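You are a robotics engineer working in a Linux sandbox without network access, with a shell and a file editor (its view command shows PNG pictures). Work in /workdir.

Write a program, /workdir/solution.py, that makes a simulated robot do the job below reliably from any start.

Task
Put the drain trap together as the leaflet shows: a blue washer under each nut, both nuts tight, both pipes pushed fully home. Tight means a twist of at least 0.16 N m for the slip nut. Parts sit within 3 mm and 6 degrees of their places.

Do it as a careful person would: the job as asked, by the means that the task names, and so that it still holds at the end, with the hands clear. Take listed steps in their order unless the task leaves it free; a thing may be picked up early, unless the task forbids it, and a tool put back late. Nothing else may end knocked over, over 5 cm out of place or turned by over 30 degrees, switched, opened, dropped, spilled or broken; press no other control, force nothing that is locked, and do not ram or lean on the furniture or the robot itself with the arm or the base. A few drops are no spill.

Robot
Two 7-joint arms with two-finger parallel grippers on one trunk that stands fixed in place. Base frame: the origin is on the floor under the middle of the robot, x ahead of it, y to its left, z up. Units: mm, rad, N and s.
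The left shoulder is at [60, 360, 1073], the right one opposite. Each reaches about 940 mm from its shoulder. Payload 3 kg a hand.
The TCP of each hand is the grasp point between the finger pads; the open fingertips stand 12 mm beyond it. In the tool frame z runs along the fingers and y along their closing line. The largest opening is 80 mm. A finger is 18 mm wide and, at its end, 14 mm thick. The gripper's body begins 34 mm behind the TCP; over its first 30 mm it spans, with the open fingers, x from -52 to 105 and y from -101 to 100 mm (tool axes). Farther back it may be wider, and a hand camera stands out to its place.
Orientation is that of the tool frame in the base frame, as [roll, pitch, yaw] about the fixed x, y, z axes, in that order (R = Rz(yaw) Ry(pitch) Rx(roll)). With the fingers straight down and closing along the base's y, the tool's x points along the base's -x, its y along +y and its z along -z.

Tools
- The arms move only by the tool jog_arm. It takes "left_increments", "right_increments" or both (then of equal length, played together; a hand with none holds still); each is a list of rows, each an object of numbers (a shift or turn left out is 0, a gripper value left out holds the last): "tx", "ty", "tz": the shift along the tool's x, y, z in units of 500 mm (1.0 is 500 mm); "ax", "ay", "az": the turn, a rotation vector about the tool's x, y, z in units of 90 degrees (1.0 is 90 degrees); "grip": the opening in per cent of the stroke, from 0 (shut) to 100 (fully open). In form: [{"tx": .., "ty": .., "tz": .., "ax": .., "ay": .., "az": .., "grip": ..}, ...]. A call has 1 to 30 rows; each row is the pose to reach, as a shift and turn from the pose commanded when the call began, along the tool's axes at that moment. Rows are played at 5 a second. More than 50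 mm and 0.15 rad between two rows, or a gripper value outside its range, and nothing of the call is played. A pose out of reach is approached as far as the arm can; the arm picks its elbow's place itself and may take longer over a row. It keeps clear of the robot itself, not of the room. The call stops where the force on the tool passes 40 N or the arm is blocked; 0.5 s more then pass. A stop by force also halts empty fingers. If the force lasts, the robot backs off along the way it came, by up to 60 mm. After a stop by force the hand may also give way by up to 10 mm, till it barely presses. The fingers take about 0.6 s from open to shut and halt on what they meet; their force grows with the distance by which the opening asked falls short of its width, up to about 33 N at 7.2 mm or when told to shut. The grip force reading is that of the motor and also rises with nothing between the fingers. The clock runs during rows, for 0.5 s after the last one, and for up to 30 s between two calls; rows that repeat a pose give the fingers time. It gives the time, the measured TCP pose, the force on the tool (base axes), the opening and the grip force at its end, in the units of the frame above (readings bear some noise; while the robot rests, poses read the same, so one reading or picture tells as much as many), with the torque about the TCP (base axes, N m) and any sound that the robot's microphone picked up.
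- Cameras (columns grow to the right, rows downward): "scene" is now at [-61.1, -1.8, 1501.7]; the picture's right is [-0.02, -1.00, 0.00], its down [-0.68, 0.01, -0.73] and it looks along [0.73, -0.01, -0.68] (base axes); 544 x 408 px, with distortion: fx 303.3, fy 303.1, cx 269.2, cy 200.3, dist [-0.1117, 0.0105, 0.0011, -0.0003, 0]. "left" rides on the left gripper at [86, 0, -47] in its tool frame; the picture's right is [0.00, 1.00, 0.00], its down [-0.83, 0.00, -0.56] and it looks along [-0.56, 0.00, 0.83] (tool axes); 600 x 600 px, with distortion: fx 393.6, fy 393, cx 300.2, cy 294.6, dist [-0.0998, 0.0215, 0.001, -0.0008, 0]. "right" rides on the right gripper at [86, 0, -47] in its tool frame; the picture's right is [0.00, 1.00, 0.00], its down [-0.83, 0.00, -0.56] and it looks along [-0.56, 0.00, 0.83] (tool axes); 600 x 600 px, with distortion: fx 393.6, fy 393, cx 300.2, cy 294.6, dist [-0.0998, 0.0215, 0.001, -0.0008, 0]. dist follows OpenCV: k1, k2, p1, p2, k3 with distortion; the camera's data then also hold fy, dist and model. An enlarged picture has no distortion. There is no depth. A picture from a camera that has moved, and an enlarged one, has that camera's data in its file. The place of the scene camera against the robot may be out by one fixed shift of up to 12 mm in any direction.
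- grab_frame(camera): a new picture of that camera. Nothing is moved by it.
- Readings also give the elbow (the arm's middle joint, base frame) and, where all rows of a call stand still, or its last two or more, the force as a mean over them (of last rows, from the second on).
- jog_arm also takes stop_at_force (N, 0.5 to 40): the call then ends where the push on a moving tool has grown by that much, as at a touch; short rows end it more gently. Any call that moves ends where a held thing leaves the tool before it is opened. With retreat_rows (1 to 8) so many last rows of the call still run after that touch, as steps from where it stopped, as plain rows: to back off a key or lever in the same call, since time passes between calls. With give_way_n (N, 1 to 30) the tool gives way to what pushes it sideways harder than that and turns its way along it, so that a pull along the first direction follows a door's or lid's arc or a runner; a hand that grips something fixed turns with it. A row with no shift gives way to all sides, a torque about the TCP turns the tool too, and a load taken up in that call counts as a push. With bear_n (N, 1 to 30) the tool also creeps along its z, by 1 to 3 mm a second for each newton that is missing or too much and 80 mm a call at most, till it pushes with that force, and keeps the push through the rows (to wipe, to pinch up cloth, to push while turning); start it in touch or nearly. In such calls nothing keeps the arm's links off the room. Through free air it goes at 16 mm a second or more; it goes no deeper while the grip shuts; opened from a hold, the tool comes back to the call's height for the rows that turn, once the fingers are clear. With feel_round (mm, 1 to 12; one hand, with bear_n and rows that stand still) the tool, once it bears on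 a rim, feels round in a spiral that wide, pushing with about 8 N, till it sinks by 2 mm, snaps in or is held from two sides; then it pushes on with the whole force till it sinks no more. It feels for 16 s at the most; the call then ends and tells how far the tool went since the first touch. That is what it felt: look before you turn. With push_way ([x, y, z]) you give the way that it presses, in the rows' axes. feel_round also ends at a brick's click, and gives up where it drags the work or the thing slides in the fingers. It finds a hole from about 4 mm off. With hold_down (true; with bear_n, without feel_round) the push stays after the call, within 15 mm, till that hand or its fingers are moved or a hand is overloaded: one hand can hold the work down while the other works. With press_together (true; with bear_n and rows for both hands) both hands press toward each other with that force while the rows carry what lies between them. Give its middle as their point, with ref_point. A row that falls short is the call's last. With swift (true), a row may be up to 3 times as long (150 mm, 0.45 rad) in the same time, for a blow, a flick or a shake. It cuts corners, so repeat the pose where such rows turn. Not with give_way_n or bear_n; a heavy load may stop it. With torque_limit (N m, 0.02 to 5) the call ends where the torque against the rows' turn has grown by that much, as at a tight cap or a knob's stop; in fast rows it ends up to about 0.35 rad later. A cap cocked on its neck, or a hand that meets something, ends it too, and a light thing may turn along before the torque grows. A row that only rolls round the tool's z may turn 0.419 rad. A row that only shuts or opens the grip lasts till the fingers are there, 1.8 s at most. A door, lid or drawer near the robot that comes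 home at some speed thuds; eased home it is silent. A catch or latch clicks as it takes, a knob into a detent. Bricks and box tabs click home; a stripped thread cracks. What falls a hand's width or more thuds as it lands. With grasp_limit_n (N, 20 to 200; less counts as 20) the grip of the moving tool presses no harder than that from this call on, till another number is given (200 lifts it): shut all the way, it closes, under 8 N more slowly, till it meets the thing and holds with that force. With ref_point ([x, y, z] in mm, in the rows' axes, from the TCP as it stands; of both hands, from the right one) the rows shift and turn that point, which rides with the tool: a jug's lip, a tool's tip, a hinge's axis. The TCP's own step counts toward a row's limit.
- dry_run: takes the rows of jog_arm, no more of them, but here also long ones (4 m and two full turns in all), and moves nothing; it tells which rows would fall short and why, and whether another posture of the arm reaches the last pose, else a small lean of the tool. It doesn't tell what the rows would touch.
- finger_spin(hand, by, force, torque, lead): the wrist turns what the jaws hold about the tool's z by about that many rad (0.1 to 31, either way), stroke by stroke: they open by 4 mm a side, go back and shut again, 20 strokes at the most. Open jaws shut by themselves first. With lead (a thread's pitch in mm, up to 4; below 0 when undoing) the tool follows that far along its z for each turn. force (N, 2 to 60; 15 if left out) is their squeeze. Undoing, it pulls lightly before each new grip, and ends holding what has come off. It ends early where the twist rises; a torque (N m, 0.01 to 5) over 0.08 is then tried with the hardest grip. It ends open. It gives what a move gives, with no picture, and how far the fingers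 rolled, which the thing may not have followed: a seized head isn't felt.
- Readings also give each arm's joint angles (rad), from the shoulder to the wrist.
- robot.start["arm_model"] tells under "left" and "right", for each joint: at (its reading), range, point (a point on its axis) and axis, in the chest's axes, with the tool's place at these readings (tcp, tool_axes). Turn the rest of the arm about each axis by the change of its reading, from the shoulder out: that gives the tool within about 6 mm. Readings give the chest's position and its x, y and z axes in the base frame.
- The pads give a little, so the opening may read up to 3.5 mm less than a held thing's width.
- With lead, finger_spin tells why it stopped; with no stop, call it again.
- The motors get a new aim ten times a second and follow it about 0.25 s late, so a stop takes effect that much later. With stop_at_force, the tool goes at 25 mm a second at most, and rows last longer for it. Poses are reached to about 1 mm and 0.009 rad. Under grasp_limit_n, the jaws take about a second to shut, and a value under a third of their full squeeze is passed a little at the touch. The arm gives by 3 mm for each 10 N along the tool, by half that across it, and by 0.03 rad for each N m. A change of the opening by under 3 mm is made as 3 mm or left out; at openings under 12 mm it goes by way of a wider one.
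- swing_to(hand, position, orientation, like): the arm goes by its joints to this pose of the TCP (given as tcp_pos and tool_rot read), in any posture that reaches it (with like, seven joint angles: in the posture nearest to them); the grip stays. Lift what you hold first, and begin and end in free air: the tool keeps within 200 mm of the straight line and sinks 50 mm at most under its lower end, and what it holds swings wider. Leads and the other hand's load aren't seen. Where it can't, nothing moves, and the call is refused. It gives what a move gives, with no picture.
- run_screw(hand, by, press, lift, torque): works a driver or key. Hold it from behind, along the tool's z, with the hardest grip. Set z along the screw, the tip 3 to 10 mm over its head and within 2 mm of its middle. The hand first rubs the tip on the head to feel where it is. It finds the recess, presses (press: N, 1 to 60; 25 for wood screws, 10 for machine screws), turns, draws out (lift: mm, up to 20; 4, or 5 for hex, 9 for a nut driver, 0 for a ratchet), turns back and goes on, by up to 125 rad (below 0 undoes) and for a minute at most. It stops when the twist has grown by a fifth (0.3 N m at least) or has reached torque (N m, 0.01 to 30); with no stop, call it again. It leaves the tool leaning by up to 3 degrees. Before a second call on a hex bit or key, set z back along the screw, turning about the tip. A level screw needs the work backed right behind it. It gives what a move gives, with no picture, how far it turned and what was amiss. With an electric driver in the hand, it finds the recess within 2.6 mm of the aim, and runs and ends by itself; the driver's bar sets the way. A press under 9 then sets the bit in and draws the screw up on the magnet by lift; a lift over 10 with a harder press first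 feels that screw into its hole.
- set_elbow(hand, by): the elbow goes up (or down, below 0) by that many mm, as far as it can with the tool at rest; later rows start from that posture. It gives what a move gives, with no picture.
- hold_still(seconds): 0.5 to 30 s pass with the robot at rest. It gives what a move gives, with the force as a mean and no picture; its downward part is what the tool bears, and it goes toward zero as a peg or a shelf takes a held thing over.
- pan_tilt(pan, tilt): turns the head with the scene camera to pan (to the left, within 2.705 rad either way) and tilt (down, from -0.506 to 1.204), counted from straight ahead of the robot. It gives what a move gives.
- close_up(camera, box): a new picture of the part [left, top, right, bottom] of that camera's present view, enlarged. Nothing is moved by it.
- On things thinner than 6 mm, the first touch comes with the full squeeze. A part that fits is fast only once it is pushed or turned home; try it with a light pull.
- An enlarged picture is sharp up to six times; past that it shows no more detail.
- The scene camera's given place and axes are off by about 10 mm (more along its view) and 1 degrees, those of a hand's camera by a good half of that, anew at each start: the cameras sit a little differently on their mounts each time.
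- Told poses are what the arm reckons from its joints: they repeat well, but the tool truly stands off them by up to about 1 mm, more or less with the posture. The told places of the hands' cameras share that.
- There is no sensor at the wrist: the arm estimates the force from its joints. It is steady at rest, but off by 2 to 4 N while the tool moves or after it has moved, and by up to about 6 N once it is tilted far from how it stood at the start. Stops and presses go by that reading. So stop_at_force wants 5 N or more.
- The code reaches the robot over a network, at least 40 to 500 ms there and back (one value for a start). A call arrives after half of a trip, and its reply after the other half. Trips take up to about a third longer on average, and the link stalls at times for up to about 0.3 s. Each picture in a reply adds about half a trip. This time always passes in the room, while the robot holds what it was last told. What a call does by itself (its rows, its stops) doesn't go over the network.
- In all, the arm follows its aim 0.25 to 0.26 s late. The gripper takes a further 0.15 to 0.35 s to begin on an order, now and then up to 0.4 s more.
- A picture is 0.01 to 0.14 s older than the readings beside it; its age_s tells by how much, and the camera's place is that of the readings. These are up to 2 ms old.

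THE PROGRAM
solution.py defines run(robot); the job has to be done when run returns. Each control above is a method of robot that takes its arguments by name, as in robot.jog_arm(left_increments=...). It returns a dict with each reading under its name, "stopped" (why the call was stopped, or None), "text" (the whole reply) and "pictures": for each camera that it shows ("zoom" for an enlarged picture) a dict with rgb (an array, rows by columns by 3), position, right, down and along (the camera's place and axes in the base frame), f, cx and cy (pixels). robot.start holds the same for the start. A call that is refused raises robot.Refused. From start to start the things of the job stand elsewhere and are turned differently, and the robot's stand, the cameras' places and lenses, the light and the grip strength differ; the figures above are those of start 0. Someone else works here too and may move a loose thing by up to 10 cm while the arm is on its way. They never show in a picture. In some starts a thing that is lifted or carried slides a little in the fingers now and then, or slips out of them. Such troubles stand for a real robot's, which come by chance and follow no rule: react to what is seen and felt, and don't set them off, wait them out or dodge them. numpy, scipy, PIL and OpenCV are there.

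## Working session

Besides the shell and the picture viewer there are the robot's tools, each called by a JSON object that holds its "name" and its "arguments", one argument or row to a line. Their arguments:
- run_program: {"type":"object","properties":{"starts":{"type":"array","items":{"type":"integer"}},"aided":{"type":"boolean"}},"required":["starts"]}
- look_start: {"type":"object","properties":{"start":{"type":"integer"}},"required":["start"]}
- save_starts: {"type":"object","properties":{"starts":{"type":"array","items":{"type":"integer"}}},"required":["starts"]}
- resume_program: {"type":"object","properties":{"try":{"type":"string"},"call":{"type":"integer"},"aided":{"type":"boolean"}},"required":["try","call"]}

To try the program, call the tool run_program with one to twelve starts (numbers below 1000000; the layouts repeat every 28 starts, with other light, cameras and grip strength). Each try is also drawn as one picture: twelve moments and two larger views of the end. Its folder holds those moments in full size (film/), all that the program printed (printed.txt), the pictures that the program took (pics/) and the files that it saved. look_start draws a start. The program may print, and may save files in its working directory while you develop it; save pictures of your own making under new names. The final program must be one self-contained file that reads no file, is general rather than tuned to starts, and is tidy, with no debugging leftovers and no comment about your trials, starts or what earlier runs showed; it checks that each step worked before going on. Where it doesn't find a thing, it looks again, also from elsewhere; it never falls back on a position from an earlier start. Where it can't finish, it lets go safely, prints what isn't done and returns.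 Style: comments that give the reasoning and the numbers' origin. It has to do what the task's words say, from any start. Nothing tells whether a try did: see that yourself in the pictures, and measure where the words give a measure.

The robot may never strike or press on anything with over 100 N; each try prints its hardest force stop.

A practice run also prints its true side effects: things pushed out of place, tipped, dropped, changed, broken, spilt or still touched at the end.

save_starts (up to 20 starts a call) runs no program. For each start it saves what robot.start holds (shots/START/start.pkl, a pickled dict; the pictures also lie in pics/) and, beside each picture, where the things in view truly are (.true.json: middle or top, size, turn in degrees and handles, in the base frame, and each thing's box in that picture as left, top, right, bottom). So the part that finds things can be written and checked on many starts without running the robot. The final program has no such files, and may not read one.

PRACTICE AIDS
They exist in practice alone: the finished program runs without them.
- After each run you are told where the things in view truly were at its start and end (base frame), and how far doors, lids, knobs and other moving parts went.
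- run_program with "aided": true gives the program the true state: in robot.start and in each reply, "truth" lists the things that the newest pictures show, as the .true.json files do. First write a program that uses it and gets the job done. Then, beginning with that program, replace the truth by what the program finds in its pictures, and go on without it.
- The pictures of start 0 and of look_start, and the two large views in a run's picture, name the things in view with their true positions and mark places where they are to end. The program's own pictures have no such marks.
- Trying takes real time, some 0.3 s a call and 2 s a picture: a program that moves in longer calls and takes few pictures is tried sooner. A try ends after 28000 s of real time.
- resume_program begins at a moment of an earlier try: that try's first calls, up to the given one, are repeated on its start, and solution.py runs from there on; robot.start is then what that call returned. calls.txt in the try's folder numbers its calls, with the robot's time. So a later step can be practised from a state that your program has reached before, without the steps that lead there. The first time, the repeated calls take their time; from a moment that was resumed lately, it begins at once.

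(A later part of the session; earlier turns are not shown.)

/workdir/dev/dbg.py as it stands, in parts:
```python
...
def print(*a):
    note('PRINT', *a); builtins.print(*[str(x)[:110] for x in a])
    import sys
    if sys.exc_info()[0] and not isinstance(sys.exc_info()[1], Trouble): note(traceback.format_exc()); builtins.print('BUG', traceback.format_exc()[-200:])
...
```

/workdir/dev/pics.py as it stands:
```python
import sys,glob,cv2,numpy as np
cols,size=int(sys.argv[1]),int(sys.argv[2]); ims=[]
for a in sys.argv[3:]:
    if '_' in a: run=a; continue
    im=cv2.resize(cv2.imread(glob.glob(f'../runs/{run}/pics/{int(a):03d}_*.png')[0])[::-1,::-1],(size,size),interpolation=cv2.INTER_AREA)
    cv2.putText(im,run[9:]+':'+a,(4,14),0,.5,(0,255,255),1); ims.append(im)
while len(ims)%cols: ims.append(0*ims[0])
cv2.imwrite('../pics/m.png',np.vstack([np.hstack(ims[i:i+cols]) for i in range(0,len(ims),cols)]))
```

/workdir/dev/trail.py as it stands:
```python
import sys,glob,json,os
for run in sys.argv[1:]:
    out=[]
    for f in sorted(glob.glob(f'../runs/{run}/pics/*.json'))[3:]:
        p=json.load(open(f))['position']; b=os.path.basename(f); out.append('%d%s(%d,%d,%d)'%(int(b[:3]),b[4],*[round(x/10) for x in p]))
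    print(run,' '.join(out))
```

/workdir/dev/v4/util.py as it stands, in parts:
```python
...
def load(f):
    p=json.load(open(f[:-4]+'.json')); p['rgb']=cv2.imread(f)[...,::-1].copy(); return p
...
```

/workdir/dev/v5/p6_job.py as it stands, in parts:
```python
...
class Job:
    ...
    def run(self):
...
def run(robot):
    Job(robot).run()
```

```bash
cd /workdir/dev; python trail.py 051_start179; python trail.py 051_start194 | cut -c1-900; python - <<'E'
import glob,json,os,subprocess
F=sorted(glob.glob('../runs/051_start179/pics/*.json'))[3:]; z=[json.load(open(f))['position'][2] for f in F]; n=[os.path.basename(f)[:3] for f in F]
pick=[]
for i in range(8,len(F)):
    if z[i]>1130 and z[i-1]<1130: pick+=[n[i-1],n[i],n[i+3]]
print(pick); subprocess.run(['python','pics.py','4','380','051_start179']+pick+n[-2:])
E
```

```text
051_start179 3l(54,25,119) 4r(54,-25,119) 9l(65,40,119) 10r(64,-40,119) 14l(73,38,115) 16r(74,-36,114) 21r(58,-13,86) 24r(58,-13,83) 28r(58,-13,86) 32r(71,-6,96) 34r(70,-6,94) 37r(71,-6,93) 43r(71,-6,97) 48l(60,19,87) 51l(60,19,84) 55l(60,19,87) 59l(71,9,100) 61l(71,9,98) 64l(71,9,96) 70l(71,9,101) 75r(53,16,86) 78r(54,16,83) 82r(54,16,86) 86r(72,-9,97) 88r(72,-9,95) 90r(72,-9,93) 96r(72,-9,97) 100r(78,-12,97) 102r(78,-12,94) 158r(78,-12,97) 162r(59,-22,84) 164r(59,-22,81) 168r(59,-22,84) 174r(54,-21,119) 177l(54,24,118) 179r(73,-36,114) 181l(73,39,115) 186l(63,-9,85) 188l(63,-9,82) 192l(63,-9,85) 195l(70,9,99) 197l(70,9,97) 200l(70,9,95) 205l(70,9,99) 208l(72,0,100) 210l(72,0,97) 243l(72,0,99) 246l(79,24,91) 248l(79,24,88) 252l(79,24,91) 256l(70,9,106) 258l(70,9,104) 260l(70,9,102) 265l(70,9,103) 270r(81,-31,92) 272r(81,-31,90) 276r(81,-31,92) 279r(79,-19,105) 281r(80,-19,103) 283r(79,-19,101) 289r(80,-18,102) 293l(58,10,86) 295l(58,10,83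) 299l(58,10,86) 306l(54,24,118) 308r(54,-21,119) 310r(73,-36,114) 312l(73,39,115) 317l(70,9,103) 319l(70,9,100) 323l(70,9,103) 326l(62,13,82) 332l(58,13,83) 335l(70,9,106) 337l(70,9,104) 339l(70,9,102) 344l(70,9,103) 347l(61,9,86) 349l(61,9,83) 354l(61,9,86) 357l(70,9,108) 359l(70,9,105) 361l(70,9,104) 366l(70,9,108) 370r(79,-19,101)
051_start194 3l(54,25,119) 4r(54,-25,119) 9l(64,40,119) 10r(65,-40,119) 14r(73,-36,115) 16l(73,39,115) 21r(58,-13,86) 24r(58,-13,83) 29r(58,-13,86) 32r(71,-6,96) 35r(70,-6,95) 37r(70,-6,93) 43r(71,-6,97) 48l(60,19,86) 51l(60,19,82) 55l(60,19,85) 59l(70,9,98) 61l(70,9,97) 64l(70,9,95) 70l(70,9,100) 75r(59,-22,86) 77r(59,-22,83) 82r(59,-22,86) 92r(59,-22,86) 94r(59,-22,83) 98r(59,-22,86) 102r(72,-9,97) 104r(72,-9,95) 106r(72,-9,93) 112r(72,-9,97) 115r(78,-12,97) 117r(78,-12,94) 174r(78,-12,97) 179l(48,9,83) 181l(48,9,80) 185l(48,9,84) 188l(84,12,103) 191l(84,12,101) 193l(84,12,99) 198l(84,12,103) 202l(72,0,101) 204l(72,0,98) 236l(72,1,100) 239l(64,16,91) 241l(64,16,88) 246l(64,16,91) 249l(70,9,106) 251l(70,9,104) 253l(70,9,102) 258l(70,9,103) 263r(81,-30,93) 265r(81,-31,89) 269r(81,-31,92) 272r(79,-19,105) 274r(80,-19,103) 276r(80,-19,101) 282r(79,-19,102) 286l(54,3,86) 288l(54,3,83) 293l(
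['168', '174', '181', '299', '306', '312']
```

View /workdir/pics/m.png

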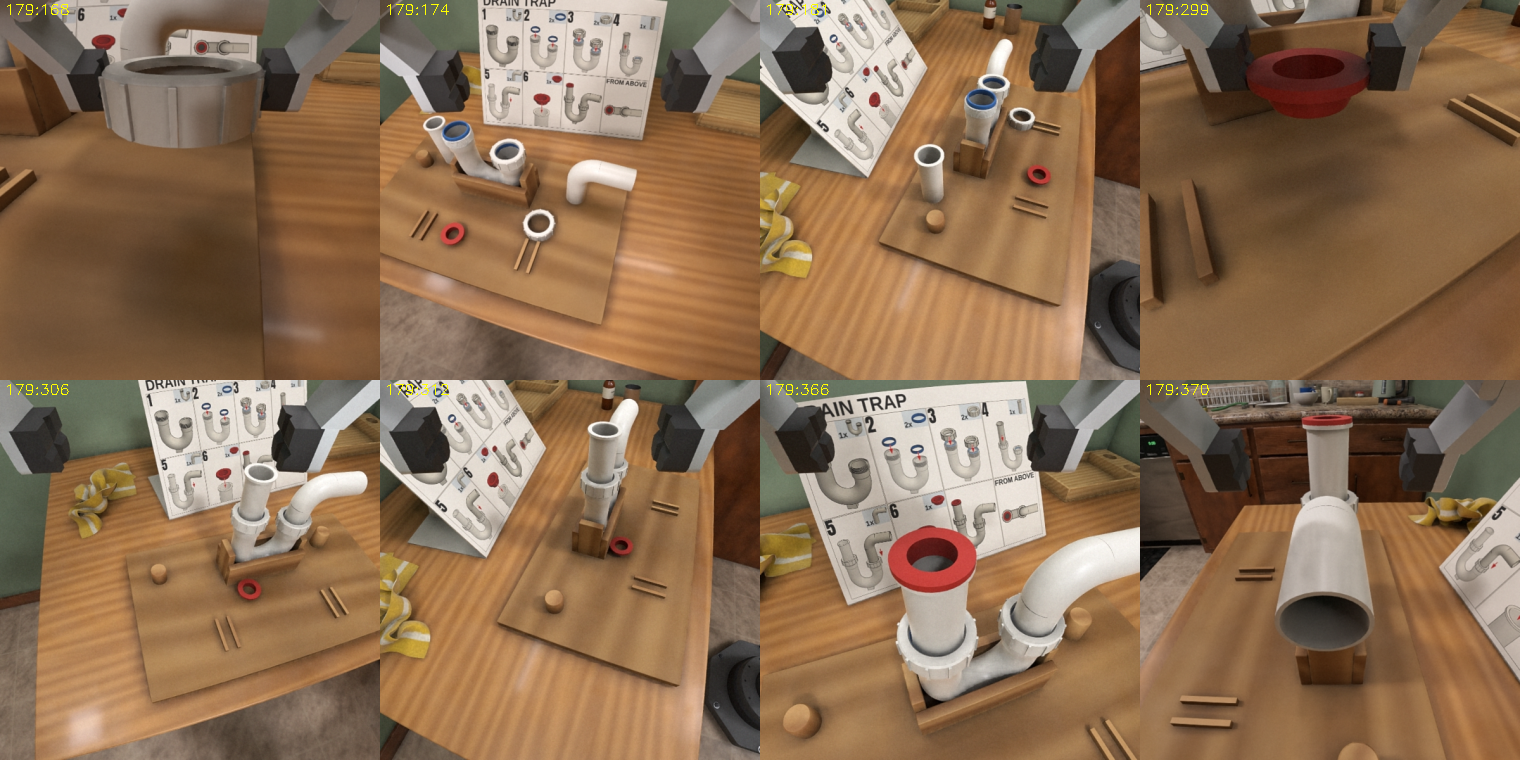

